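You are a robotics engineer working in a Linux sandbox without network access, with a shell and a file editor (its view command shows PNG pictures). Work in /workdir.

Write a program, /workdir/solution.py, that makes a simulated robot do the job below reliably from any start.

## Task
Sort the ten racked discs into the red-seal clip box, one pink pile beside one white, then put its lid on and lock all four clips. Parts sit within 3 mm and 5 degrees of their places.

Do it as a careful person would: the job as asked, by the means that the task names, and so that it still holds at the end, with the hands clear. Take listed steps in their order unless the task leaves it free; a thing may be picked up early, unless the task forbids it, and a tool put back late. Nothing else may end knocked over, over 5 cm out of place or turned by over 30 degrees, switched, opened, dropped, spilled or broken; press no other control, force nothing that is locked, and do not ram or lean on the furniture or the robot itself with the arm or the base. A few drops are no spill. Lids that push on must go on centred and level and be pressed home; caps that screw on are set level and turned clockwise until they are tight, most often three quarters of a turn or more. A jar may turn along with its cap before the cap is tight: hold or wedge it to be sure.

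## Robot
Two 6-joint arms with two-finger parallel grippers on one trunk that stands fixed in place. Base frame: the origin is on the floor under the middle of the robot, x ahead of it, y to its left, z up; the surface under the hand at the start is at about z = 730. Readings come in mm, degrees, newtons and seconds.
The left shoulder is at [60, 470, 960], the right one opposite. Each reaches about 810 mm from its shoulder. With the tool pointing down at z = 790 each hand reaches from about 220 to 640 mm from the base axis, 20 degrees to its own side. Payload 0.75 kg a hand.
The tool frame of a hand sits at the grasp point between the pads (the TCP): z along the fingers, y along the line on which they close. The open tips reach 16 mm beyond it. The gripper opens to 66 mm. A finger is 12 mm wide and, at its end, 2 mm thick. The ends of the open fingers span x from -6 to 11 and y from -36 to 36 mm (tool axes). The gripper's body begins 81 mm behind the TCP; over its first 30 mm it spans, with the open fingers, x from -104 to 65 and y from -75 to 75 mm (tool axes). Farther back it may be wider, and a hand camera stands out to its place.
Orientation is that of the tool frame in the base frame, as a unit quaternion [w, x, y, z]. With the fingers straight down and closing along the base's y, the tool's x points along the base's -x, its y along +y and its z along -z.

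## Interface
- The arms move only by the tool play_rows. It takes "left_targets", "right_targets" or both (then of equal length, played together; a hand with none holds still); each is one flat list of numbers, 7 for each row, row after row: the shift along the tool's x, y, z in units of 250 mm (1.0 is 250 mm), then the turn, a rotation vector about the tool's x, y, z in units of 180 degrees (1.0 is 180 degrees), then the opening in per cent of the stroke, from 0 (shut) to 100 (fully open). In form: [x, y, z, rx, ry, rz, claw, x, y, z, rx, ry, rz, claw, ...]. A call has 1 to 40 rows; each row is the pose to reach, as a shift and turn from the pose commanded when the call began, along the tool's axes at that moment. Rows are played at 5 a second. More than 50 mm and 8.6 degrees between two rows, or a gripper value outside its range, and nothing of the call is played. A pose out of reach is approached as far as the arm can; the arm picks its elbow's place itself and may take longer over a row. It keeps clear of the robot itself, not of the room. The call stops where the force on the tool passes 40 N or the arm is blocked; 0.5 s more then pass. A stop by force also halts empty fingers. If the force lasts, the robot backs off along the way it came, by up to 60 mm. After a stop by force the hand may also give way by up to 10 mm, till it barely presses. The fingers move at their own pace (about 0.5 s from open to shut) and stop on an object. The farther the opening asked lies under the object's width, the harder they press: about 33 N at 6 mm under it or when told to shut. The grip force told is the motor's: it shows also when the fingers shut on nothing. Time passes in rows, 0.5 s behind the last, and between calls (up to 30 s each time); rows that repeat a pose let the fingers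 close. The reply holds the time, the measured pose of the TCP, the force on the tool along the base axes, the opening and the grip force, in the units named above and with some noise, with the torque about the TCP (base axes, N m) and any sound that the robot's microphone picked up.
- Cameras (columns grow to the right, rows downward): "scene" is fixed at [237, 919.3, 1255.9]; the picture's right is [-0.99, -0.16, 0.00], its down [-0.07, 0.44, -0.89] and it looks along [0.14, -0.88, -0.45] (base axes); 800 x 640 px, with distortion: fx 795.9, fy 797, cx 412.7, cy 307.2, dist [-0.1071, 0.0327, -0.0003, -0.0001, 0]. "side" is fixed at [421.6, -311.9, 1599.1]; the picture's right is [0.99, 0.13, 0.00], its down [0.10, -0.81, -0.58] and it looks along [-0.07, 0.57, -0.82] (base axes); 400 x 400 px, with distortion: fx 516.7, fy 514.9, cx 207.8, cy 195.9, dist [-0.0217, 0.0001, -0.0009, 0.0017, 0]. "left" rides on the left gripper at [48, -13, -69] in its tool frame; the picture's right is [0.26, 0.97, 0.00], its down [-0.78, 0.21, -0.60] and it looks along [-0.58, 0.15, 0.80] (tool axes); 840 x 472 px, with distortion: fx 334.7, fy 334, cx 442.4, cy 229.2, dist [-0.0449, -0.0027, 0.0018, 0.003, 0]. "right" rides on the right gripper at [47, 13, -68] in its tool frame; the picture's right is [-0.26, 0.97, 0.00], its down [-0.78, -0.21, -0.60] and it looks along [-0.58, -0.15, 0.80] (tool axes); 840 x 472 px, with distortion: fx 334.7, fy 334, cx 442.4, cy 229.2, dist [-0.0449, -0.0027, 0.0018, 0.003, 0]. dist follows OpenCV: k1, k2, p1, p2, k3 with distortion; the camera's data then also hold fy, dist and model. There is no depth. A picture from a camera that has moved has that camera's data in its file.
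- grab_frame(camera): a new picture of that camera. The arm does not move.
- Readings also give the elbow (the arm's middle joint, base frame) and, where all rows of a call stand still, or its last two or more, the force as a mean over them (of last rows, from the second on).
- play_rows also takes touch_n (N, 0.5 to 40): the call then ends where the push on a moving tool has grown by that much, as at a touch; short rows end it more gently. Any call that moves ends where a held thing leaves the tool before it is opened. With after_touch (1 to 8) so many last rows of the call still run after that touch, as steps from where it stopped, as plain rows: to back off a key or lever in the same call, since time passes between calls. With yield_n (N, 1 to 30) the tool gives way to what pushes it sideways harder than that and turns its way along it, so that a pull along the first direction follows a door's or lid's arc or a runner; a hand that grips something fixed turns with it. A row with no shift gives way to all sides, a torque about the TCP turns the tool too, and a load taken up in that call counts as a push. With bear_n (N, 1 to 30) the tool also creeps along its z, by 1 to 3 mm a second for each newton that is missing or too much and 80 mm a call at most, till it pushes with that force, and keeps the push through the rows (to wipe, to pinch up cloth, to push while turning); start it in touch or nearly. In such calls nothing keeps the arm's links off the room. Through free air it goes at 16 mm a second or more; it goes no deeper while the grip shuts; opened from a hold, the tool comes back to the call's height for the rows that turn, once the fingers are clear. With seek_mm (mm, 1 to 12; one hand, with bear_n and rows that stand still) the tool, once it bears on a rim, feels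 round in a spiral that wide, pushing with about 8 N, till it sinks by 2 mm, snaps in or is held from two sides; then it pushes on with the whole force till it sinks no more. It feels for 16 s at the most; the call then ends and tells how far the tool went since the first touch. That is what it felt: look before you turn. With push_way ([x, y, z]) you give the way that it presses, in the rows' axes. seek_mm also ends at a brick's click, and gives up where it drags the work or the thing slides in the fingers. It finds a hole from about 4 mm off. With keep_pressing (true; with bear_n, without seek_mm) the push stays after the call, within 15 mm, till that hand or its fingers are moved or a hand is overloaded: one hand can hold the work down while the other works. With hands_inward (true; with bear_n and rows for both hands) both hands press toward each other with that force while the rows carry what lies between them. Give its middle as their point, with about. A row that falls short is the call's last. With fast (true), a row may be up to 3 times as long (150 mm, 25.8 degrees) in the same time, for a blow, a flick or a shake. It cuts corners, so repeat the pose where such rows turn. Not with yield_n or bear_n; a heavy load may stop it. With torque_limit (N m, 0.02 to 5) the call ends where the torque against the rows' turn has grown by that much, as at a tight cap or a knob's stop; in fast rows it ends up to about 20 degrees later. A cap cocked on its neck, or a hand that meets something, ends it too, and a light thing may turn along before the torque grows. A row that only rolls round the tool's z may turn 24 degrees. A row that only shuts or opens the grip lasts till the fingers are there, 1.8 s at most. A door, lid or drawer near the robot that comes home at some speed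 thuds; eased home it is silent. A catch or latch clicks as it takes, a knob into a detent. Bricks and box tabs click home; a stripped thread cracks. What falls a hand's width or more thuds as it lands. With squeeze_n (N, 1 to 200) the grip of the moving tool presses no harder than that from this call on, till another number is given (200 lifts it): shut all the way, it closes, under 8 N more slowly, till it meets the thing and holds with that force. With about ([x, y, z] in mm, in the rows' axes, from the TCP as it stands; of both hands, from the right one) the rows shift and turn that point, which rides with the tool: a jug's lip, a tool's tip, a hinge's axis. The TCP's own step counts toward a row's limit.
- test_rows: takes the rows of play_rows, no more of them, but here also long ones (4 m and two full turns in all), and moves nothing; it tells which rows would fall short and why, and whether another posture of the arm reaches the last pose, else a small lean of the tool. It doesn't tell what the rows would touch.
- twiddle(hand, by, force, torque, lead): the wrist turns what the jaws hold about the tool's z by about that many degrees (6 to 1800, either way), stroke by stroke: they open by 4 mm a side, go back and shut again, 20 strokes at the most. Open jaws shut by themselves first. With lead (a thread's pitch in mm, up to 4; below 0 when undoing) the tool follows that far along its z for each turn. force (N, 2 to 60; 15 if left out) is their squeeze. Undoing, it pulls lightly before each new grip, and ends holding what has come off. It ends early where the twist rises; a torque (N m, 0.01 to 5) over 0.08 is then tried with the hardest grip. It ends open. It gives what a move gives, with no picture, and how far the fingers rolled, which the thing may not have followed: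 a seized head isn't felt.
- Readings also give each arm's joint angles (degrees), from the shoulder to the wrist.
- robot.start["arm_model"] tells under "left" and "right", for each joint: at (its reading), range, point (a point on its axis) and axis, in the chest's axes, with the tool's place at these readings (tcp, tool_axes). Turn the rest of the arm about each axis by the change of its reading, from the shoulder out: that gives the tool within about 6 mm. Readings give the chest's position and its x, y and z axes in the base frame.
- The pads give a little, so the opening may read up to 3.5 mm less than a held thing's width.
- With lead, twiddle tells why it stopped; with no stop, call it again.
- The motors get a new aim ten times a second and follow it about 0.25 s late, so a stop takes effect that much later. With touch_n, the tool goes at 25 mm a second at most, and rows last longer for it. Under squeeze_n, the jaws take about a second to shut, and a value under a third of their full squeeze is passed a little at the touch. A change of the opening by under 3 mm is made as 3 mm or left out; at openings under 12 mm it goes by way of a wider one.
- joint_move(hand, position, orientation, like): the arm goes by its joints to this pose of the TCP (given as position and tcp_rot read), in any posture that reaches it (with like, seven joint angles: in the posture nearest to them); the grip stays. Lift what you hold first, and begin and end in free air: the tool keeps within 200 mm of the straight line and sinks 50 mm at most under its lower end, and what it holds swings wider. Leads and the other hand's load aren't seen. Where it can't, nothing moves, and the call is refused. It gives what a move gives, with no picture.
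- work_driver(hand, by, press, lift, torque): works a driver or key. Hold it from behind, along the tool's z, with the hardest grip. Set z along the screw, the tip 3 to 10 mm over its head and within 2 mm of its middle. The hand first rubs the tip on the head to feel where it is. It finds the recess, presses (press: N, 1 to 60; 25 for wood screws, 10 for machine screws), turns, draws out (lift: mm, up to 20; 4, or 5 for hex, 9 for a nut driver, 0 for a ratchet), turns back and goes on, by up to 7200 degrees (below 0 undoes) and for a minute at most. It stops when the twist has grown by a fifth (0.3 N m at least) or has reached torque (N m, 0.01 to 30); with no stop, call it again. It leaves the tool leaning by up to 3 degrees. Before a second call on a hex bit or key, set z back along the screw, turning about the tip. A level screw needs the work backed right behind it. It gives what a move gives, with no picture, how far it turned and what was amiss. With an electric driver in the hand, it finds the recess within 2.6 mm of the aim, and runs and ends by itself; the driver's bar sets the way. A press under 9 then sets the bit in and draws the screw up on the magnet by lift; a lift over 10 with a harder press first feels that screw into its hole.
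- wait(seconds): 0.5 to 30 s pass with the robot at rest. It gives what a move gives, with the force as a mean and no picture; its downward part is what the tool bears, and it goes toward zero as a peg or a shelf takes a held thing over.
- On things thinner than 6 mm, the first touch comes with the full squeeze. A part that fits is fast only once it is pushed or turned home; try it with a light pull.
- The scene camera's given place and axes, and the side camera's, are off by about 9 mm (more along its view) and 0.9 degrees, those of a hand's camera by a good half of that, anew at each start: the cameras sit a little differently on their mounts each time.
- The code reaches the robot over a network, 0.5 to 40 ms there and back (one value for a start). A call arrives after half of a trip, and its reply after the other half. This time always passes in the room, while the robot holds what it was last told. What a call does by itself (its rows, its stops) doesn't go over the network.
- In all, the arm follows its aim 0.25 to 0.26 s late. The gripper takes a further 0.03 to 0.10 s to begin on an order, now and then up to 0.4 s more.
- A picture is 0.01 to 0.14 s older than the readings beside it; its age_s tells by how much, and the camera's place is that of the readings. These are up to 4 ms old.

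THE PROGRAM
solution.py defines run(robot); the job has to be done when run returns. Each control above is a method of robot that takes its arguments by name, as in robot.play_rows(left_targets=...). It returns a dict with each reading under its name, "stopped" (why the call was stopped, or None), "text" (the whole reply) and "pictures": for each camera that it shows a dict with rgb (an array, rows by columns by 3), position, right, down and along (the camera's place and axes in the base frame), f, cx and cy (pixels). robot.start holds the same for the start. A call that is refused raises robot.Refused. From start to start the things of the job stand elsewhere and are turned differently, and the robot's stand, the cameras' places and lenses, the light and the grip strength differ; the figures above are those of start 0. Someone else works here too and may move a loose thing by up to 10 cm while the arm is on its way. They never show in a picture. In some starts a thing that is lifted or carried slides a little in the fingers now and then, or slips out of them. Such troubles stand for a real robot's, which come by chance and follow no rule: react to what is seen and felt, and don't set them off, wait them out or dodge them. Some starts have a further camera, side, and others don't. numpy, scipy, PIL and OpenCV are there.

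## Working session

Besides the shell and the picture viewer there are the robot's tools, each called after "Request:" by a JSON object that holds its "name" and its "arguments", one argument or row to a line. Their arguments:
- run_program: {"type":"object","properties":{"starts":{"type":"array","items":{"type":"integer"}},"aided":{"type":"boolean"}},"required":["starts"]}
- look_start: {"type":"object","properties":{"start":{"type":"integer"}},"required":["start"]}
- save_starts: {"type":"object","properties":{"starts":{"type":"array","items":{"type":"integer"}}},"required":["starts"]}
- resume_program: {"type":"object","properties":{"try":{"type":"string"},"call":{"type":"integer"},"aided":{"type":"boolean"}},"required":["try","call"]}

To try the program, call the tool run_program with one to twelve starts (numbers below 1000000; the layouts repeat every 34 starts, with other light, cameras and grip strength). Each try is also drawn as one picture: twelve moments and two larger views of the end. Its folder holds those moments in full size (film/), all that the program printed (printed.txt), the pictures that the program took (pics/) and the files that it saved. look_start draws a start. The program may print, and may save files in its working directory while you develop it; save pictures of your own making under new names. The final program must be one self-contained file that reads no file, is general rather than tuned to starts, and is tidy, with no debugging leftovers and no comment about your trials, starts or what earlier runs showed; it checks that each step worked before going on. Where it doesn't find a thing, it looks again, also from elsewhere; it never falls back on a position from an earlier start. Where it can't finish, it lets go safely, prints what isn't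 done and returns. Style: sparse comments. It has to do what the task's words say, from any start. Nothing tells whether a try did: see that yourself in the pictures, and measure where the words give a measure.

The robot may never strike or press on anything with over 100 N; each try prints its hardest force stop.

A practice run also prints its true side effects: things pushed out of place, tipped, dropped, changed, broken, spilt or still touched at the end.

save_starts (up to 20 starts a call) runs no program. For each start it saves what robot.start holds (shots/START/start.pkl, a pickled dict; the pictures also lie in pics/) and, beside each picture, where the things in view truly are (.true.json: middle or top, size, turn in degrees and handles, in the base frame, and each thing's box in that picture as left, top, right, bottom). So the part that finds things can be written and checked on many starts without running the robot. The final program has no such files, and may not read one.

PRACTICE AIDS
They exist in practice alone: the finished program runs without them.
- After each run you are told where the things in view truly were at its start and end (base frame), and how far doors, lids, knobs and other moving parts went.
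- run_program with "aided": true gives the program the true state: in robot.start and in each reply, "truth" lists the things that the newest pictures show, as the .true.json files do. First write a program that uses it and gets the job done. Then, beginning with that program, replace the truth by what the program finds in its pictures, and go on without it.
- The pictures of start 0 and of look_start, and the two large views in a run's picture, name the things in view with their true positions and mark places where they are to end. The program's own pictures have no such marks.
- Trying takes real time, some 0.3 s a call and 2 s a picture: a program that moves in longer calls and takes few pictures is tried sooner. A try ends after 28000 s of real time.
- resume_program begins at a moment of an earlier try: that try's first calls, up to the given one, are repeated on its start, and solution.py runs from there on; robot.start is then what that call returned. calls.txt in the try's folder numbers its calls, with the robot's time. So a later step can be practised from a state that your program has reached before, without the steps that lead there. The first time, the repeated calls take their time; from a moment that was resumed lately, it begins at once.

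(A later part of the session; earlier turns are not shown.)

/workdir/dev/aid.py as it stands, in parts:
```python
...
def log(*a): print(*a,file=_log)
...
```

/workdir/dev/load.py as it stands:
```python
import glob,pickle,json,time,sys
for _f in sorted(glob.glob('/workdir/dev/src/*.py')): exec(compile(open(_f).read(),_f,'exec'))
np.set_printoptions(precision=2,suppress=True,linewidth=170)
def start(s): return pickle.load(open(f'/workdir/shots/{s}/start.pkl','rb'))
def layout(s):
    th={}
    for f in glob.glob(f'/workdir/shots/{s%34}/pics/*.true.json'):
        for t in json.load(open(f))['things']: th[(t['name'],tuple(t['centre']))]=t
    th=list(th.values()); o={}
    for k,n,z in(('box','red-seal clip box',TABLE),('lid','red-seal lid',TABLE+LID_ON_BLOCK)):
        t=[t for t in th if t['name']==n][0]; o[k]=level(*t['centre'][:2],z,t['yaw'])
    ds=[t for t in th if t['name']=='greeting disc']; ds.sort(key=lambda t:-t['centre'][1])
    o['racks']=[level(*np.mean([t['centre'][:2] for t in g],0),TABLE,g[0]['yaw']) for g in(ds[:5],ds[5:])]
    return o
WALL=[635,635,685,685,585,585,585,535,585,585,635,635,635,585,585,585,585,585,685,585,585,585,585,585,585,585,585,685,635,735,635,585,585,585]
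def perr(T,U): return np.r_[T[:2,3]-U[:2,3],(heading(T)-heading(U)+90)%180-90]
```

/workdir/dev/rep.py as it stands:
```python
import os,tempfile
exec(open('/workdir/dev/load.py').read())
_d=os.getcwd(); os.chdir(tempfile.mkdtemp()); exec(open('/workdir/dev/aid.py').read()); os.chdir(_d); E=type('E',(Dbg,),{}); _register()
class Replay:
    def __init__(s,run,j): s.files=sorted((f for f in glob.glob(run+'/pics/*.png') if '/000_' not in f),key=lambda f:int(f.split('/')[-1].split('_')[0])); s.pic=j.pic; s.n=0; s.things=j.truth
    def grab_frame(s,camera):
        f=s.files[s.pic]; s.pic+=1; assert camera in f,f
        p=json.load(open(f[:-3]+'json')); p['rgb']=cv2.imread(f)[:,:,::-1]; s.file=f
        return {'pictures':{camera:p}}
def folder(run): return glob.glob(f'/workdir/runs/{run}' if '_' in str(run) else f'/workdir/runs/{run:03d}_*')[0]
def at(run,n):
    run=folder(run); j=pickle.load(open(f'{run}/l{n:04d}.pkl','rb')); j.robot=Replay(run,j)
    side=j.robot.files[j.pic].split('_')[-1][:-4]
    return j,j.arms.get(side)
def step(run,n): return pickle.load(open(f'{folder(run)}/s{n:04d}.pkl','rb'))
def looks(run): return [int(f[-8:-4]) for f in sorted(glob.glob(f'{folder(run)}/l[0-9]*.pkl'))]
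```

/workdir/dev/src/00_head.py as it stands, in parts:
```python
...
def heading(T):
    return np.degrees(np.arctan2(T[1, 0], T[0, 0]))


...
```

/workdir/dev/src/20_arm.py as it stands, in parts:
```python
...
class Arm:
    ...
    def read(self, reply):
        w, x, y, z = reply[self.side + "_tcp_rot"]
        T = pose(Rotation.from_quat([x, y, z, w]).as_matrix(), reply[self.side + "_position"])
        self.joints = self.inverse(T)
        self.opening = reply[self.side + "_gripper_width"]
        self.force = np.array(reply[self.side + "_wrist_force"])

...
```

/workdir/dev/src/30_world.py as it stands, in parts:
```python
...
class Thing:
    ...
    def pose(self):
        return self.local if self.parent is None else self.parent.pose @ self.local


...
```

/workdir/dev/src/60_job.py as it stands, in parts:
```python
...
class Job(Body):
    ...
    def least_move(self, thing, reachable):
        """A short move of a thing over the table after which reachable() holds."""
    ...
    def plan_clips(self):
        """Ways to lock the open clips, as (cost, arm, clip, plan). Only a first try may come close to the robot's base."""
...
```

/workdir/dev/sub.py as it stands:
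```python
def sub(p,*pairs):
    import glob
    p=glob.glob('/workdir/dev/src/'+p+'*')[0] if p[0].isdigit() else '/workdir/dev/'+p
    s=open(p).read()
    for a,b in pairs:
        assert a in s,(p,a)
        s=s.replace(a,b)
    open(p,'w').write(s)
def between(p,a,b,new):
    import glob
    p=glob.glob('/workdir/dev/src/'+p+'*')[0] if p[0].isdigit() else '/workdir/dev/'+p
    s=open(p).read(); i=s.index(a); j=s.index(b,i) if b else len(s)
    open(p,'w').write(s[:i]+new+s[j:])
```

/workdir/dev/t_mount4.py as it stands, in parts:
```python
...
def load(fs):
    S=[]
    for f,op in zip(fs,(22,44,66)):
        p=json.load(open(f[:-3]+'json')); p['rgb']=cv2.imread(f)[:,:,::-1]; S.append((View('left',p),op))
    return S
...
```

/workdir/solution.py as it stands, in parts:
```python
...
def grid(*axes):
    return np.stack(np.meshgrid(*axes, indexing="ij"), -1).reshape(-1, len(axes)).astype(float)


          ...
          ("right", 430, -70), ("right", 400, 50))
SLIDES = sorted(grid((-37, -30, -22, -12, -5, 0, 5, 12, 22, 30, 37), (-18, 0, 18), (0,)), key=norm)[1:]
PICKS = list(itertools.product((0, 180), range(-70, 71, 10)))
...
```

```bash
cd /workdir; ls runs | sed 's/_start.*//' | sort | uniq -c | tail -32 | awk '{printf "%s:%s ",$2,$1}'; echo; cat > dev/t_tight.py <<'E'
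exec(open('/workdir/dev/rep.py').read())
seen=set()
for d in sorted(glob.glob('/workdir/runs/*_start*'))[::-1]:
    if not os.path.exists(d+'/log.txt'): continue
    lay=int(d.split('start')[-1])%34
    if lay in seen: continue
    m=re.findall(r'== #(\d+) lock_clip',open(d+'/log.txt').read())
    if not m or not os.path.exists(f'{d}/s{int(m[0]):04d}.pkl'): continue
    try: j=pickle.load(open(f'{d}/s{int(m[0]):04d}.pkl','rb'))
    except Exception as e: continue
    seen.add(lay); w=j.world; o=''
    for k in range(4):
        j.open_clips={k}; j.tries=[0]*4; a=j.plan_clips(); j.tries=[1]*4; b=j.plan_clips()
        o+=f' | {min([c[0] for c in a],default=-1):.0f},{min([c[0]-20 for c in b],default=-1):.0f}'
        if not b:
            try: o+=str(j.least_move(w.lid,j.plan_clips))
            except Trouble: o+=' NONE'
    print(lay,d.split('/')[-1],w.lid.pose[:2,3],round(heading(w.lid.pose)),o,flush=True)
E
timeout 560 python3 dev/t_tight.py
```

```text
079:1 080:1 081:1 082:1 083:1 084:1 085:1 086:1 087:3 088:3 089:8 090:1 091:1 092:1 093:1 094:1 095:1 096:12 097:1 098:1 099:1 100:1 101:1 102:1 103:6 104:12 105:1 106:1 107:1 108:1 109:6 110:8 
5 104_start175 [333.2 109.2] 54  | 2,2 | 4,4 | 1,1 | 2,2
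4 104_start174 [348.8  29.2] 24  | 3,3 | 3,3 | 9,9 | 7,7
3 104_start173 [424.9  99.7] 114  | 2,2 | 1,1 | 11,11 | 2,2
2 104_start172 [453.9 105.4] 97  | 2,2 | 1,1 | 12,12 | 6,6
1 104_start171 [352.5  55.3] 103  | 7,7 | 1,1 | 2,2 | 7,7
0 104_start170 [395.  155.9] 49  | 3,3 | 5,5 | 2,2 | 2,2
33 104_start169 [341.9  85.4] 122  | 5,5 | 2,2 | 9,9 | 2,2
32 104_start168 [294.7  57.5] 77  | 2,2 | 32,-1[16.  0.  0.] | 7,7 | 2,2
31 104_start167 [326.4 222.2] 68  | 3,3 | 12,12 | 2,2 | 2,2
30 104_start166 [380.9 131.2] 101  | 2,2 | 3,3 | 6,6 | 2,2
29 104_start165 [415.7 148.5] 89  | 2,2 | 2,2 | 4,4 | 2,2
28 104_start164 [363.6 -15.4] 6  | 9,9 | 7,7 | 7,7 | 3,3
27 096_start163 [384.9  72.8] 97  | 1,1 | 2,2 | 7,7 | 5,5
26 096_start162 [343.4 207.6] 118  | 5,5 | 2,2 | 1,1 | 3,3
25 096_start161 [328.1 148. ] 136  | 7,7 | 1,1 | 2,2 | 2,2
24 096_start160 [300.7  47.7] 123  | 11,11 | 12,12 | 2,2 | 6,6
23 096_start159 [301.4 216.5] -105  | 1,1 | 2,2 | 2,2 | 24,24
22 096_start158 [318.5 150.1] -136  | 6,6 | 2,2 | 3,3 | 6,6
21 096_start157 [317.1  47.6] -31  | 9,9 | 2,2 | 13,13 | 2,2
20 096_start156 [360.5 150.4] 100  | 3,3 | 2,2 | 1,1 | 2,2
19 096_start155 [319.7  50.4] 175  | -1,-1[41.  0.  0.] | 2,2 | 7,7 | 7,7
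18 096_start154 [404.2 166.7] -121  | 2,2 | 3,3 | 3,3 | 4,4
17 096_start153 [351.7 194.1] 95  | 2,2 | 2,2 | 2,2 | 2,2
16 096_start152 [326.  -36.4] 20  | 9,9 | 4,4 | 23,23 | 2,2
11 089_start147 [358.3  28.1] 23  | 4,4 | 2,2 | 4,4 | 7,7
12 089_start114 [373.   77.4] -174  | 1,1 | 7,7 | 4,4 | 2,2
7 089_start109 [289.4 115.7] -117  | 5,5 | 2,2 | 2,2 | 16,16
15 064_start151 [338.  257.1] 177  | 26,-1[26.  0.  0.] | 2,2 | 2,2 | 2,2
14 064_start150 [326.3  30.5] 53  | 6,6 | 7,7 | 3,3 | 2,2
9 062_start111 [327.1 104.1] 139  | 9,9 | 1,1 | 8,8 | 2,2
6 062_start108 [307.5 190.7] 151  | 24,24 | 6,6 | 6,6 | 6,6
13 060_start115 [316.2 174.3] -145  | 9,9 | 1,1 | 2,2 | 6,6
8 060_start110 [319.1   6.8] 137  | 12,12 | 2,2 | 1,1 | 6,6
10 059_start78 [361.4 208.2] 178  | 8,8 | 1,1 | 2,2 | 2,2
```

```bash
cd /workdir; cat > /tmp/e.py <<'E'
exec(open('/workdir/dev/sub.py').read())
sub('60',("SLIDES = sorted(grid((-37, -30, -22, -12, -5, 0, 5, 12, 22, 30, 37), (-18, 0, 18), (0,)), key=norm)[1:]","SLIDES = sorted(grid((-37, -30, -22, -12, -5, 0, 5, 12, 22, 30, 37, 46, 56), (-18, 0, 18), (0,)), key=norm)[1:]"))
E
python3 /tmp/e.py; cat dev/src/*.py > solution.py; grep -n "^SLIDES" solution.py; python3 dev/smoke.py 0 2>&1 | tail -5; awk 'length>125' solution.py | wc -l; awk 'length>120' solution.py | wc -l
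```

```text
1247:SLIDES = sorted(grid((-37, -30, -22, -12, -5, 0, 5, 12, 22, 30, 37, 46, 56), (-18, 0, 18), (0,)), key=norm)[1:]
0 calls 476 t=492 cpu=5 {'pink': 6, 'white': 4} True [] []
2
14
```

Request:
{"name": "run_program", "arguments": {
  "starts": [176,177,178,179,180,181,182,183,184,185]
}}

```text
start 176: the program ran to its end; ended at 733 s after 599 calls; force stops 0; side effects: none; picture: runs/111_start176/film.png
truly, at the start (base frame, mm): red-seal clip box middle [309.0, 195.0, 760.0], turned 151.0 degrees; greeting disc middle [365.0, 343.0, 775.0], turned -83.0 degrees; greeting disc middle [401.0, 347.0, 775.0], turned -83.0 degrees; greeting disc middle [437.0, 351.0, 775.0], turned -83.0 degrees; greeting disc middle [473.0, 355.0, 775.0], turned -83.0 degrees; greeting disc middle [508.0, 360.0, 775.0], turned -83.0 degrees; greeting disc middle [287.0, -50.0, 775.0], turned -112.0 degrees; greeting disc middle [320.0, -63.0, 775.0], turned -112.0 degrees; greeting disc middle [354.0, -77.0, 775.0], turned -112.0 degrees; greeting disc middle [387.0, -90.0, 775.0], turned -112.0 degrees; greeting disc middle [420.0, -104.0, 775.0], turned -112.0 degrees; red-seal lid middle [473.0, 120.0, 776.0], turned -98.0 degrees; red lid one-dot clip middle [460.0, 28.0, 780.0], turned to 0.0 degrees (shut 90.0, open 0.0); disc rack middle [354.0, -77.0, 744.0], turned -112.0 degrees; red lid four-dot clip middle [408.0, 129.0, 780.0], turned to 0.0 degrees (shut 90.0, open 0.0); disc rack middle [437.0, 351.0, 744.0], turned -83.0 degrees
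truly, at the end (base frame, mm): red-seal clip box middle [310.0, 198.0, 760.0], turned 151.0 degrees; greeting disc middle [278.0, 215.0, 733.0], turned -111.0 degrees; greeting disc middle [341.0, 183.0, 733.0], turned -126.0 degrees; greeting disc middle [279.0, 216.0, 734.0], turned -112.0 degrees; greeting disc middle [279.0, 216.0, 736.0], turned -112.0 degrees; greeting disc middle [341.0, 182.0, 737.0], turned -94.0 degrees; greeting disc middle [340.0, 182.0, 735.0], turned -103.0 degrees; greeting disc middle [278.0, 216.0, 737.0], turned -142.0 degrees; greeting disc middle [341.0, 182.0, 736.0], turned -108.0 degrees; greeting disc middle [278.0, 216.0, 739.0], turned -154.0 degrees; greeting disc middle [278.0, 216.0, 740.0], turned 6.0 degrees; red-seal lid middle [310.0, 198.0, 792.0], turned -29.0 degrees; red lid three-dot clip middle [237.0, 239.0, 785.0], turned to 90.0 degrees (shut 90.0, open 0.0); red lid two-dot clip middle [337.0, 246.0, 785.0], turned to 90.0 degrees (shut 90.0, open 0.0); disc rack middle [434.0, 351.0, 744.0], turned -83.0 degrees; red lid four-dot clip middle [282.0, 150.0, 785.0], turned to 90.0 degrees (shut 90.0, open 0.0)
truly, parts that move: red lid one-dot clip turns from 90 (shut) to 0 (open) degrees: 0 at the start, 0 to 90 on the way, 90 at the end; red lid four-dot clip turns from 90 (shut) to 0 (open) degrees: 0 at the start, 0 to 90 on the way, 90 at the end; red lid three-dot clip turns from 90 (shut) to 0 (open) degrees: 0 at the start, 0 to 90 on the way, 90 at the end; red lid two-dot clip turns from 90 (shut) to 0 (open) degrees: 0 at the start, 0 to 90 on the way, 90 at the end

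start 177: the program ran to its end; ended at 826 s after 651 calls; force stops 0; side effects: none; picture: runs/111_start177/film.png
truly, at the start (base frame, mm): red-seal clip box middle [284.0, 128.0, 760.0], turned -117.0 degrees; greeting disc middle [242.0, 355.0, 775.0], turned -107.0 degrees; greeting disc middle [276.0, 344.0, 775.0], turned -107.0 degrees; greeting disc middle [310.0, 333.0, 775.0], turned -107.0 degrees; greeting disc middle [345.0, 323.0, 775.0], turned -107.0 degrees; greeting disc middle [379.0, 312.0, 775.0], turned -107.0 degrees; greeting disc middle [328.0, -128.0, 775.0], turned -83.0 degrees; greeting disc middle [364.0, -124.0, 775.0], turned -83.0 degrees; greeting disc middle [400.0, -119.0, 775.0], turned -83.0 degrees; greeting disc middle [436.0, -115.0, 775.0], turned -83.0 degrees; greeting disc middle [471.0, -111.0, 775.0], turned -83.0 degrees; red-seal lid middle [457.0, 100.0, 776.0], turned -82.0 degrees; red lid three-dot clip middle [443.0, 191.0, 780.0], turned to 0.0 degrees (shut 90.0, open 0.0); red lid four-dot clip middle [393.0, 90.0, 780.0], turned to 0.0 degrees (shut 90.0, open 0.0); disc rack middle [400.0, -119.0, 744.0], turned -83.0 degrees; red lid one-dot clip middle [470.0, 8.0, 780.0], turned to 0.0 degrees (shut 90.0, open 0.0)
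truly, at the end (base frame, mm): red-seal clip box middle [289.0, 126.0, 760.0], turned -116.0 degrees; greeting disc middle [306.0, 157.0, 736.0], turned -35.0 degrees; greeting disc middle [273.0, 93.0, 735.0], turned 147.0 degrees; greeting disc middle [307.0, 157.0, 733.0], turned -36.0 degrees; greeting disc middle [307.0, 157.0, 734.0], turned -35.0 degrees; greeting disc middle [272.0, 94.0, 733.0], turned 146.0 degrees; greeting disc middle [273.0, 95.0, 737.0], turned -50.0 degrees; greeting disc middle [307.0, 157.0, 737.0], turned 5.0 degrees; greeting disc middle [272.0, 95.0, 736.0], turned -63.0 degrees; greeting disc middle [307.0, 157.0, 739.0], turned 5.0 degrees; greeting disc middle [307.0, 157.0, 740.0], turned 144.0 degrees; red-seal lid middle [289.0, 126.0, 792.0], turned -116.0 degrees; disc rack middle [312.0, 333.0, 744.0], turned -108.0 degrees; red lid three-dot clip middle [325.0, 200.0, 785.0], turned to 90.0 degrees (shut 90.0, open 0.0); red lid four-dot clip middle [239.0, 150.0, 785.0], turned to 90.0 degrees (shut 90.0, open 0.0)
truly, parts that move: red lid three-dot clip turns from 90 (shut) to 0 (open) degrees: 0 at the start, 0 to 90 on the way, 90 at the end; red lid four-dot clip turns from 90 (shut) to 0 (open) degrees: 0 at the start, 0 to 90 on the way, 90 at the end; red lid one-dot clip turns from 90 (shut) to 0 (open) degrees: 0 at the start, 0 to 90 on the way, 90 at the end; red lid two-dot clip turns from 90 (shut) to 0 (open) degrees: 0 at the start, 0 to 90 on the way, 90 at the end

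start 178: the program ran to its end; ended at 732 s after 614 calls; force stops 0; side effects: none; picture: runs/111_start178/film.png
truly, at the start (base frame, mm): red-seal clip box middle [321.0, 18.0, 760.0], turned -43.0 degrees; greeting disc middle [241.0, 186.0, 775.0], turned -80.0 degrees; greeting disc middle [276.0, 193.0, 775.0], turned -80.0 degrees; greeting disc middle [312.0, 199.0, 775.0], turned -80.0 degrees; greeting disc middle [347.0, 206.0, 775.0], turned -80.0 degrees; greeting disc middle [383.0, 212.0, 775.0], turned -80.0 degrees; greeting disc middle [303.0, -140.0, 775.0], turned -113.0 degrees; greeting disc middle [336.0, -154.0, 775.0], turned -113.0 degrees; greeting disc middle [369.0, -168.0, 775.0], turned -113.0 degrees; greeting disc middle [402.0, -182.0, 775.0], turned -113.0 degrees; greeting disc middle [435.0, -197.0, 775.0], turned -113.0 degrees; red-seal lid middle [507.0, 30.0, 776.0], turned -94.0 degrees; red lid four-dot clip middle [442.0, 35.0, 780.0], turned to 0.0 degrees (shut 90.0, open 0.0); disc rack middle [312.0, 199.0, 744.0], turned -80.0 degrees; red lid three-dot clip middle [514.0, 122.0, 780.0], turned to 0.0 degrees (shut 90.0, open 0.0); lid block middle [507.0, 30.0, 752.0], turned -94.0 degrees
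truly, at the end (base frame, mm): red-seal clip box middle [323.0, 23.0, 760.0], turned -43.0 degrees; greeting disc middle [294.0, 45.0, 736.0], turned -126.0 degrees; greeting disc middle [348.0, -2.0, 733.0], turned -140.0 degrees; greeting disc middle [294.0, 45.0, 733.0], turned -126.0 degrees; greeting disc middle [294.0, 45.0, 734.0], turned -125.0 degrees; greeting disc middle [348.0, -1.0, 735.0], turned -142.0 degrees; greeting disc middle [348.0, -2.0, 737.0], turned -140.0 degrees; greeting disc middle [295.0, 46.0, 740.0], turned -126.0 degrees; greeting disc middle [348.0, -2.0, 736.0], turned -141.0 degrees; greeting disc middle [293.0, 42.0, 737.0], turned -126.0 degrees; greeting disc middle [293.0, 43.0, 739.0], turned -125.0 degrees; red-seal lid middle [323.0, 23.0, 792.0], turned -43.0 degrees; disc rack middle [313.0, 199.0, 744.0], turned -80.0 degrees
truly, parts that move: red lid four-dot clip turns from 90 (shut) to 0 (open) degrees: 0 at the start, 0 to 90 on the way, 90 at the end; red lid three-dot clip turns from 90 (shut) to 0 (open) degrees: 0 at the start, 0 to 90 on the way, 90 at the end; red lid one-dot clip turns from 90 (shut) to 0 (open) degrees: 0 at the start, 0 to 90 on the way, 90 at the end; red lid two-dot clip turns from 90 (shut) to 0 (open) degrees: 0 at the start, 0 to 90 on the way, 90 at the end

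start 179: the program ran to its end; ended at 566 s after 477 calls; force stops 0; side effects: none; picture: runs/111_start179/film.png
truly, at the start (base frame, mm): red-seal clip box middle [338.0, 102.0, 760.0], turned -42.0 degrees; greeting disc middle [340.0, 297.0, 775.0], turned -67.0 degrees; greeting disc middle [373.0, 311.0, 775.0], turned -67.0 degrees; greeting disc middle [406.0, 325.0, 775.0], turned -67.0 degrees; greeting disc middle [440.0, 339.0, 775.0], turned -67.0 degrees; greeting disc middle [473.0, 353.0, 775.0], turned -67.0 degrees; greeting disc middle [228.0, -94.0, 775.0], turned -99.0 degrees; greeting disc middle [263.0, -100.0, 775.0], turned -99.0 degrees; greeting disc middle [299.0, -106.0, 775.0], turned -99.0 degrees; greeting disc middle [334.0, -112.0, 775.0], turned -99.0 degrees; greeting disc middle [370.0, -118.0, 775.0], turned -99.0 degrees; red-seal lid middle [493.0, 10.0, 776.0], turned -111.0 degrees; red lid one-dot clip middle [460.0, -76.0, 780.0], turned to 0.0 degrees (shut 90.0, open 0.0); disc rack middle [299.0, -106.0, 744.0], turned -99.0 degrees; red lid four-dot clip middle [433.0, 33.0, 780.0], turned to 0.0 degrees (shut 90.0, open 0.0); lid block middle [493.0, 10.0, 752.0], turned -111.0 degrees
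truly, at the end (base frame, mm): red-seal clip box middle [344.0, 96.0, 760.0], turned -42.0 degrees; greeting disc middle [317.0, 120.0, 735.0], turned -125.0 degrees; greeting disc middle [371.0, 73.0, 733.0], turned -140.0 degrees; greeting disc middle [317.0, 120.0, 733.0], turned -125.0 degrees; greeting disc middle [317.0, 121.0, 736.0], turned -124.0 degrees; greeting disc middle [370.0, 72.0, 735.0], turned -140.0 degrees; greeting disc middle [371.0, 73.0, 737.0], turned -119.0 degrees; greeting disc middle [317.0, 120.0, 737.0], turned -144.0 degrees; greeting disc middle [370.0, 72.0, 736.0], turned -120.0 degrees; greeting disc middle [317.0, 120.0, 739.0], turned -154.0 degrees; greeting disc middle [368.0, -117.0, 775.0], turned -100.0 degrees; red-seal lid middle [493.0, 10.0, 776.0], turned -111.0 degrees; disc rack middle [406.0, 325.0, 744.0], turned -68.0 degrees
truly, parts that move: red lid one-dot clip turns from 90 (shut) to 0 (open) degrees: 0 at the start, 0 to 0 on the way, 0 at the end; red lid four-dot clip turns from 90 (shut) to 0 (open) degrees: 0 at the start, 0 to 0 on the way, 0 at the end; red lid three-dot clip turns from 90 (shut) to 0 (open) degrees: 0 at the start, 0 to 0 on the way, 0 at the end
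Trying again: the disc was lost from sight
Trying again: the disc was lost from sight
Trying again: the disc was lost from sight
Trying again: the disc was lost from sight
Trying again: the disc was lost from sight
Trying again: the disc was lost from sight
Trying again: the disc was lost from sight
Trying again: the disc was lost from sight
Trying again: the disc was lost from sight
Not done: 1 of the discs are not on their piles.
Not done: the lid is not on the box.
Not done: 4 of the clips are not locked.

start 180: the program ran to its end; ended at 704 s after 582 calls; force stops 0; side effects: none; picture: runs/111_start180/film.png
truly, at the start (base frame, mm): red-seal clip box middle [360.0, 212.0, 760.0], turned 177.0 degrees; greeting disc middle [325.0, 360.0, 775.0], turned -78.0 degrees; greeting disc middle [360.0, 368.0, 775.0], turned -78.0 degrees; greeting disc middle [395.0, 375.0, 775.0], turned -78.0 degrees; greeting disc middle [431.0, 383.0, 775.0], turned -78.0 degrees; greeting disc middle [466.0, 390.0, 775.0], turned -78.0 degrees; greeting disc middle [343.0, -79.0, 775.0], turned -87.0 degrees; greeting disc middle [379.0, -77.0, 775.0], turned -87.0 degrees; greeting disc middle [415.0, -75.0, 775.0], turned -87.0 degrees; greeting disc middle [450.0, -73.0, 775.0], turned -87.0 degrees; greeting disc middle [486.0, -70.0, 775.0], turned -87.0 degrees; red-seal lid middle [555.0, 190.0, 776.0], turned -76.0 degrees; disc rack middle [415.0, -75.0, 744.0], turned -87.0 degrees; red lid four-dot clip middle [492.0, 175.0, 780.0], turned to 0.0 degrees (shut 90.0, open 0.0); red lid one-dot clip middle [577.0, 101.0, 780.0], turned to 0.0 degrees (shut 90.0, open 0.0); disc rack middle [395.0, 375.0, 744.0], turned -78.0 degrees
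truly, at the end (base frame, mm): red-seal clip box middle [364.0, 205.0, 760.0], turned 178.0 degrees; greeting disc middle [330.0, 214.0, 734.0], turned -84.0 degrees; greeting disc middle [400.0, 211.0, 733.0], turned -100.0 degrees; greeting disc middle [330.0, 213.0, 733.0], turned -84.0 degrees; greeting disc middle [333.0, 213.0, 736.0], turned -84.0 degrees; greeting disc middle [400.0, 212.0, 734.0], turned -100.0 degrees; greeting disc middle [400.0, 212.0, 738.0], turned -69.0 degrees; greeting disc middle [330.0, 213.0, 737.0], turned -114.0 degrees; greeting disc middle [400.0, 212.0, 736.0], turned -68.0 degrees; greeting disc middle [330.0, 213.0, 739.0], turned -125.0 degrees; greeting disc middle [343.0, 212.0, 740.0], turned -123.0 degrees; red-seal lid middle [364.0, 205.0, 792.0], turned -2.0 degrees; disc rack middle [394.0, 374.0, 744.0], turned -78.0 degrees; red lid two-dot clip middle [365.0, 260.0, 785.0], turned to 90.0 degrees (shut 90.0, open 0.0); red lid three-dot clip middle [281.0, 207.0, 785.0], turned to 90.0 degrees (shut 90.0, open 0.0); red lid one-dot clip middle [446.0, 202.0, 785.0], turned to 90.0 degrees (shut 90.0, open 0.0)
truly, parts that move: red lid four-dot clip turns from 90 (shut) to 0 (open) degrees: 0 at the start, 0 to 90 on the way, 90 at the end; red lid one-dot clip turns from 90 (shut) to 0 (open) degrees: 0 at the start, 0 to 90 on the way, 90 at the end; red lid three-dot clip turns from 90 (shut) to 0 (open) degrees: 0 at the start, 0 to 90 on the way, 90 at the end; red lid two-dot clip turns from 90 (shut) to 0 (open) degrees: 0 at the start, 0 to 90 on the way, 90 at the end

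start 181: the program ran to its end; ended at 763 s after 617 calls; force stops 0; side effects: none; picture: runs/111_start181/film.png
truly, at the start (base frame, mm): red-seal clip box middle [365.0, 33.0, 760.0], turned 25.0 degrees; greeting disc middle [292.0, 302.0, 775.0], turned -111.0 degrees; greeting disc middle [325.0, 289.0, 775.0], turned -111.0 degrees; greeting disc middle [359.0, 276.0, 775.0], turned -111.0 degrees; greeting disc middle [392.0, 263.0, 775.0], turned -111.0 degrees; greeting disc middle [426.0, 250.0, 775.0], turned -111.0 degrees; greeting disc middle [434.0, -159.0, 775.0], turned -88.0 degrees; greeting disc middle [470.0, -157.0, 775.0], turned -88.0 degrees; greeting disc middle [506.0, -156.0, 775.0], turned -88.0 degrees; greeting disc middle [542.0, -154.0, 775.0], turned -88.0 degrees; greeting disc middle [578.0, -153.0, 775.0], turned -88.0 degrees; red-seal lid middle [542.0, 19.0, 776.0], turned -93.0 degrees; red lid four-dot clip middle [477.0, 22.0, 780.0], turned to 0.0 degrees (shut 90.0, open 0.0); red lid one-dot clip middle [537.0, -73.0, 780.0], turned to 0.0 degrees (shut 90.0, open 0.0); disc rack middle [506.0, -156.0, 744.0], turned -88.0 degrees; disc rack middle [359.0, 276.0, 744.0], turned -111.0 degrees
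truly, at the end (base frame, mm): red-seal clip box middle [366.0, 35.0, 760.0], turned 26.0 degrees; greeting disc middle [398.0, 50.0, 736.0], turned -73.0 degrees; greeting disc middle [335.0, 22.0, 734.0], turned -53.0 degrees; greeting disc middle [399.0, 50.0, 733.0], turned -72.0 degrees; greeting disc middle [398.0, 51.0, 734.0], turned -72.0 degrees; greeting disc middle [334.0, 23.0, 733.0], turned -56.0 degrees; greeting disc middle [334.0, 20.0, 737.0], turned -58.0 degrees; greeting disc middle [398.0, 51.0, 739.0], turned -72.0 degrees; greeting disc middle [334.0, 21.0, 736.0], turned -57.0 degrees; greeting disc middle [399.0, 50.0, 737.0], turned -71.0 degrees; greeting disc middle [395.0, 47.0, 740.0], turned -72.0 degrees; red-seal lid middle [366.0, 35.0, 792.0], turned -155.0 degrees; disc rack middle [364.0, 273.0, 744.0], turned -111.0 degrees
truly, parts that move: red lid four-dot clip turns from 90 (shut) to 0 (open) degrees: 0 at the start, 0 to 90 on the way, 90 at the end; red lid one-dot clip turns from 90 (shut) to 0 (open) degrees: 0 at the start, 0 to 90 on the way, 90 at the end; red lid three-dot clip turns from 90 (shut) to 0 (open) degrees: 0 at the start, 0 to 90 on the way, 90 at the end; red lid two-dot clip turns from 90 (shut) to 0 (open) degrees: 0 at the start, 0 to 90 on the way, 90 at the end

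start 182: the program ran to its end; ended at 821 s after 646 calls; force stops 0; side effects: none; picture: runs/111_start182/film.png
truly, at the start (base frame, mm): red-seal clip box middle [377.0, 76.0, 760.0], turned 5.0 degrees; greeting disc middle [323.0, 302.0, 775.0], turned -103.0 degrees; greeting disc middle [358.0, 294.0, 775.0], turned -103.0 degrees; greeting disc middle [393.0, 286.0, 775.0], turned -103.0 degrees; greeting disc middle [428.0, 277.0, 775.0], turned -103.0 degrees; greeting disc middle [463.0, 269.0, 775.0], turned -103.0 degrees; greeting disc middle [320.0, -77.0, 775.0], turned -90.0 degrees; greeting disc middle [356.0, -77.0, 775.0], turned -90.0 degrees; greeting disc middle [392.0, -76.0, 775.0], turned -90.0 degrees; greeting disc middle [428.0, -76.0, 775.0], turned -90.0 degrees; greeting disc middle [464.0, -76.0, 775.0], turned -90.0 degrees; red-seal lid middle [562.0, 95.0, 776.0], turned -76.0 degrees; disc rack middle [392.0, -76.0, 744.0], turned -90.0 degrees; red lid four-dot clip middle [499.0, 79.0, 780.0], turned to 0.0 degrees (shut 90.0, open 0.0); red lid one-dot clip middle [584.0, 6.0, 780.0], turned to 0.0 degrees (shut 90.0, open 0.0); disc rack middle [393.0, 286.0, 744.0], turned -103.0 degrees
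truly, at the end (base frame, mm): red-seal clip box middle [366.0, 90.0, 760.0], turned 6.0 degrees; greeting disc middle [400.0, 94.0, 736.0], turned -91.0 degrees; greeting disc middle [331.0, 87.0, 735.0], turned -76.0 degrees; greeting disc middle [402.0, 94.0, 733.0], turned -91.0 degrees; greeting disc middle [400.0, 95.0, 734.0], turned -92.0 degrees; greeting disc middle [331.0, 87.0, 733.0], turned -75.0 degrees; greeting disc middle [331.0, 89.0, 736.0], turned -95.0 degrees; greeting disc middle [401.0, 94.0, 737.0], turned -62.0 degrees; greeting disc middle [331.0, 88.0, 737.0], turned -95.0 degrees; greeting disc middle [401.0, 94.0, 739.0], turned -61.0 degrees; greeting disc middle [401.0, 94.0, 740.0], turned -52.0 degrees; red-seal lid middle [366.0, 90.0, 792.0], turned 6.0 degrees; disc rack middle [395.0, 285.0, 744.0], turned -103.0 degrees; red lid two-dot clip middle [360.0, 145.0, 785.0], turned to 90.0 degrees (shut 90.0, open 0.0)
truly, parts that move: red lid four-dot clip turns from 90 (shut) to 0 (open) degrees: 0 at the start, 0 to 90 on the way, 90 at the end; red lid one-dot clip turns from 90 (shut) to 0 (open) degrees: 0 at the start, 0 to 90 on the way, 90 at the end; red lid three-dot clip turns from 90 (shut) to 0 (open) degrees: 0 at the start, 0 to 90 on the way, 90 at the end; red lid two-dot clip turns from 90 (shut) to 0 (open) degrees: 0 at the start, 0 to 90 on the way, 90 at the end
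Trying again: the lid is not seated

start 183: the program ran to its end; ended at 757 s after 637 calls; force stops 0; side effects: none; picture: runs/111_start183/film.png
truly, at the start (base frame, mm): red-seal clip box middle [307.0, 188.0, 760.0], turned 33.0 degrees; greeting disc middle [272.0, 336.0, 775.0], turned -85.0 degrees; greeting disc middle [308.0, 339.0, 775.0], turned -85.0 degrees; greeting disc middle [344.0, 343.0, 775.0], turned -85.0 degrees; greeting disc middle [380.0, 346.0, 775.0], turned -85.0 degrees; greeting disc middle [416.0, 349.0, 775.0], turned -85.0 degrees; greeting disc middle [319.0, -53.0, 775.0], turned -92.0 degrees; greeting disc middle [355.0, -54.0, 775.0], turned -92.0 degrees; greeting disc middle [391.0, -55.0, 775.0], turned -92.0 degrees; greeting disc middle [426.0, -57.0, 775.0], turned -92.0 degrees; greeting disc middle [462.0, -58.0, 775.0], turned -92.0 degrees; red-seal lid middle [476.0, 109.0, 776.0], turned -93.0 degrees; red lid one-dot clip middle [472.0, 17.0, 780.0], turned to 0.0 degrees (shut 90.0, open 0.0); disc rack middle [391.0, -55.0, 744.0], turned -92.0 degrees; red lid four-dot clip middle [411.0, 112.0, 780.0], turned to 0.0 degrees (shut 90.0, open 0.0); lid block middle [476.0, 109.0, 752.0], turned -93.0 degrees
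truly, at the end (base frame, mm): red-seal clip box middle [309.0, 188.0, 760.0], turned 34.0 degrees; greeting disc middle [338.0, 208.0, 734.0], turned -63.0 degrees; greeting disc middle [280.0, 168.0, 733.0], turned -46.0 degrees; greeting disc middle [338.0, 208.0, 733.0], turned -63.0 degrees; greeting disc middle [337.0, 206.0, 736.0], turned -63.0 degrees; greeting disc middle [280.0, 168.0, 734.0], turned -47.0 degrees; greeting disc middle [281.0, 169.0, 737.0], turned -68.0 degrees; greeting disc middle [338.0, 208.0, 738.0], turned -46.0 degrees; greeting disc middle [279.0, 168.0, 736.0], turned -63.0 degrees; greeting disc middle [338.0, 209.0, 739.0], turned -36.0 degrees; greeting disc middle [338.0, 209.0, 740.0], turned -24.0 degrees; red-seal lid middle [309.0, 188.0, 792.0], turned 34.0 degrees; disc rack middle [343.0, 343.0, 744.0], turned -85.0 degrees; red lid two-dot clip middle [278.0, 233.0, 785.0], turned to 90.0 degrees (shut 90.0, open 0.0); red lid one-dot clip middle [377.0, 234.0, 785.0], turned to 90.0 degrees (shut 90.0, open 0.0); red lid three-dot clip middle [241.0, 141.0, 785.0], turned to 90.0 degrees (shut 90.0, open 0.0)
truly, parts that move: red lid one-dot clip turns from 90 (shut) to 0 (open) degrees: 0 at the start, 0 to 90 on the way, 90 at the end; red lid four-dot clip turns from 90 (shut) to 0 (open) degrees: 0 at the start, 0 to 90 on the way, 90 at the end; red lid three-dot clip turns from 90 (shut) to 0 (open) degrees: 0 at the start, 0 to 90 on the way, 90 at the end; red lid two-dot clip turns from 90 (shut) to 0 (open) degrees: 0 at the start, 0 to 90 on the way, 90 at the end

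start 184: the program ran to its end; ended at 817 s after 644 calls; force stops 0; side effects: none; picture: runs/111_start184/film.png
truly, at the start (base frame, mm): red-seal clip box middle [324.0, 28.0, 760.0], turned 53.0 degrees; greeting disc middle [350.0, 302.0, 775.0], turned -118.0 degrees; greeting disc middle [381.0, 285.0, 775.0], turned -118.0 degrees; greeting disc middle [413.0, 268.0, 775.0], turned -118.0 degrees; greeting disc middle [445.0, 251.0, 775.0], turned -118.0 degrees; greeting disc middle [477.0, 235.0, 775.0], turned -118.0 degrees; greeting disc middle [253.0, -128.0, 775.0], turned -97.0 degrees; greeting disc middle [289.0, -133.0, 775.0], turned -97.0 degrees; greeting disc middle [325.0, -138.0, 775.0], turned -97.0 degrees; greeting disc middle [360.0, -142.0, 775.0], turned -97.0 degrees; greeting disc middle [396.0, -147.0, 775.0], turned -97.0 degrees; red-seal lid middle [514.0, 71.0, 776.0], turned -91.0 degrees; disc rack middle [325.0, -138.0, 744.0], turned -97.0 degrees; red lid four-dot clip middle [449.0, 71.0, 780.0], turned to 0.0 degrees (shut 90.0, open 0.0); red lid one-dot clip middle [513.0, -22.0, 780.0], turned to 0.0 degrees (shut 90.0, open 0.0); red lid three-dot clip middle [515.0, 163.0, 780.0], turned to 0.0 degrees (shut 90.0, open 0.0)
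truly, at the end (base frame, mm): red-seal clip box middle [326.0, 29.0, 760.0], turned 50.0 degrees; greeting disc middle [348.0, 56.0, 736.0], turned 149.0 degrees; greeting disc middle [305.0, 1.0, 735.0], turned 132.0 degrees; greeting disc middle [348.0, 56.0, 733.0], turned -46.0 degrees; greeting disc middle [348.0, 56.0, 734.0], turned 151.0 degrees; greeting disc middle [305.0, 1.0, 733.0], turned 133.0 degrees; greeting disc middle [305.0, 1.0, 736.0], turned -66.0 degrees; greeting disc middle [347.0, 57.0, 737.0], turned 118.0 degrees; greeting disc middle [304.0, 1.0, 737.0], turned 164.0 degrees; greeting disc middle [349.0, 55.0, 739.0], turned -47.0 degrees; greeting disc middle [347.0, 55.0, 740.0], turned -46.0 degrees; red-seal lid middle [326.0, 29.0, 792.0], turned -129.0 degrees; disc rack middle [419.0, 266.0, 744.0], turned -118.0 degrees
truly, parts that move: red lid four-dot clip turns from 90 (shut) to 0 (open) degrees: 0 at the start, 0 to 90 on the way, 90 at the end; red lid one-dot clip turns from 90 (shut) to 0 (open) degrees: 0 at the start, 0 to 90 on the way, 90 at the end; red lid three-dot clip turns from 90 (shut) to 0 (open) degrees: 0 at the start, 0 to 90 on the way, 90 at the end; red lid two-dot clip turns from 90 (shut) to 0 (open) degrees: 0 at the start, 0 to 90 on the way, 90 at the end

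start 185: the program ran to its end; ended at 724 s after 570 calls; force stops 0; side effects: none; picture: runs/111_start185/film.png
truly, at the start (base frame, mm): red-seal clip box middle [336.0, 266.0, 760.0], turned 180.0 degrees; greeting disc middle [237.0, 403.0, 775.0], turned -97.0 degrees; greeting disc middle [272.0, 399.0, 775.0], turned -97.0 degrees; greeting disc middle [308.0, 395.0, 775.0], turned -97.0 degrees; greeting disc middle [344.0, 390.0, 775.0], turned -97.0 degrees; greeting disc middle [380.0, 386.0, 775.0], turned -97.0 degrees; greeting disc middle [331.0, -4.0, 775.0], turned -91.0 degrees; greeting disc middle [367.0, -5.0, 775.0], turned -91.0 degrees; greeting disc middle [403.0, -5.0, 775.0], turned -91.0 degrees; greeting disc middle [439.0, -6.0, 775.0], turned -91.0 degrees; greeting disc middle [475.0, -7.0, 775.0], turned -91.0 degrees; red-seal lid middle [512.0, 190.0, 776.0], turned -94.0 degrees; disc rack middle [403.0, -5.0, 744.0], turned -91.0 degrees; disc rack middle [308.0, 395.0, 744.0], turned -97.0 degrees; red lid four-dot clip middle [447.0, 195.0, 780.0], turned to 0.0 degrees (shut 90.0, open 0.0); red lid one-dot clip middle [505.0, 98.0, 780.0], turned to 0.0 degrees (shut 90.0, open 0.0)
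truly, at the end (base frame, mm): red-seal clip box middle [332.0, 260.0, 760.0], turned -169.0 degrees; greeting disc middle [364.0, 270.0, 736.0], turned -88.0 degrees; greeting disc middle [296.0, 257.0, 733.0], turned -70.0 degrees; greeting disc middle [364.0, 269.0, 733.0], turned -86.0 degrees; greeting disc middle [364.0, 270.0, 734.0], turned -88.0 degrees; greeting disc middle [295.0, 259.0, 734.0], turned -74.0 degrees; greeting disc middle [295.0, 259.0, 737.0], turned -86.0 degrees; greeting disc middle [364.0, 269.0, 737.0], turned -75.0 degrees; greeting disc middle [295.0, 261.0, 736.0], turned -87.0 degrees; greeting disc middle [351.0, 271.0, 739.0], turned -71.0 degrees; greeting disc middle [351.0, 271.0, 740.0], turned -54.0 degrees; red-seal lid middle [332.0, 260.0, 792.0], turned 11.0 degrees; red lid two-dot clip middle [321.0, 314.0, 785.0], turned to 90.0 degrees (shut 90.0, open 0.0); disc rack middle [308.0, 394.0, 744.0], turned -96.0 degrees; red lid three-dot clip middle [251.0, 243.0, 785.0], turned to 90.0 degrees (shut 90.0, open 0.0); red lid one-dot clip middle [413.0, 276.0, 785.0], turned to 90.0 degrees (shut 90.0, open 0.0)
truly, parts that move: red lid four-dot clip turns from 90 (shut) to 0 (open) degrees: 0 at the start, 0 to 90 on the way, 90 at the end; red lid one-dot clip turns from 90 (shut) to 0 (open) degrees: 0 at the start, 0 to 90 on the way, 90 at the end; red lid three-dot clip turns from 90 (shut) to 0 (open) degrees: 0 at the start, 0 to 90 on the way, 90 at the end; red lid two-dot clip turns from 90 (shut) to 0 (open) degrees: 0 at the start, 0 to 90 on the way, 90 at the end
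```

```bash
cd /workdir; cp -r dev/src dev/src_bak_ctx14; ls runs/111_start179 runs/111_start179/pics | head -20; ls runs/111_start179/pics | tail -20; cat runs/111_start179/printed.txt
```

```text
runs/111_start179:
calls.txt
film
film.png
pics
printed.txt
solution.py

runs/111_start179/pics:
000_left.json
000_left.png
000_right.json
000_right.png
000_scene.json
000_scene.png
000_side.json
000_side.png
004_left.json
004_left.png
007_left.json
487_left.json
487_left.png
491_left.json
491_left.png
494_left.json
494_left.png
496_left.json
496_left.png
498_left.json
498_left.png
502_left.json
502_left.png
505_left.json
505_left.png
507_left.json
507_left.png
510_left.json
510_left.png
513_left.json
513_left.png
Trying again: the disc was lost from sight
Trying again: the disc was lost from sight
Trying again: the disc was lost from sight
Trying again: the disc was lost from sight
Trying again: the disc was lost from sight
Trying again: the disc was lost from sight
Trying again: the disc was lost from sight
Trying again: the disc was lost from sight
Trying again: the disc was lost from sight
Not done: 1 of the discs are not on their piles.
Not done: the lid is not on the box.
Not done: 4 of the clips are not locked.
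```

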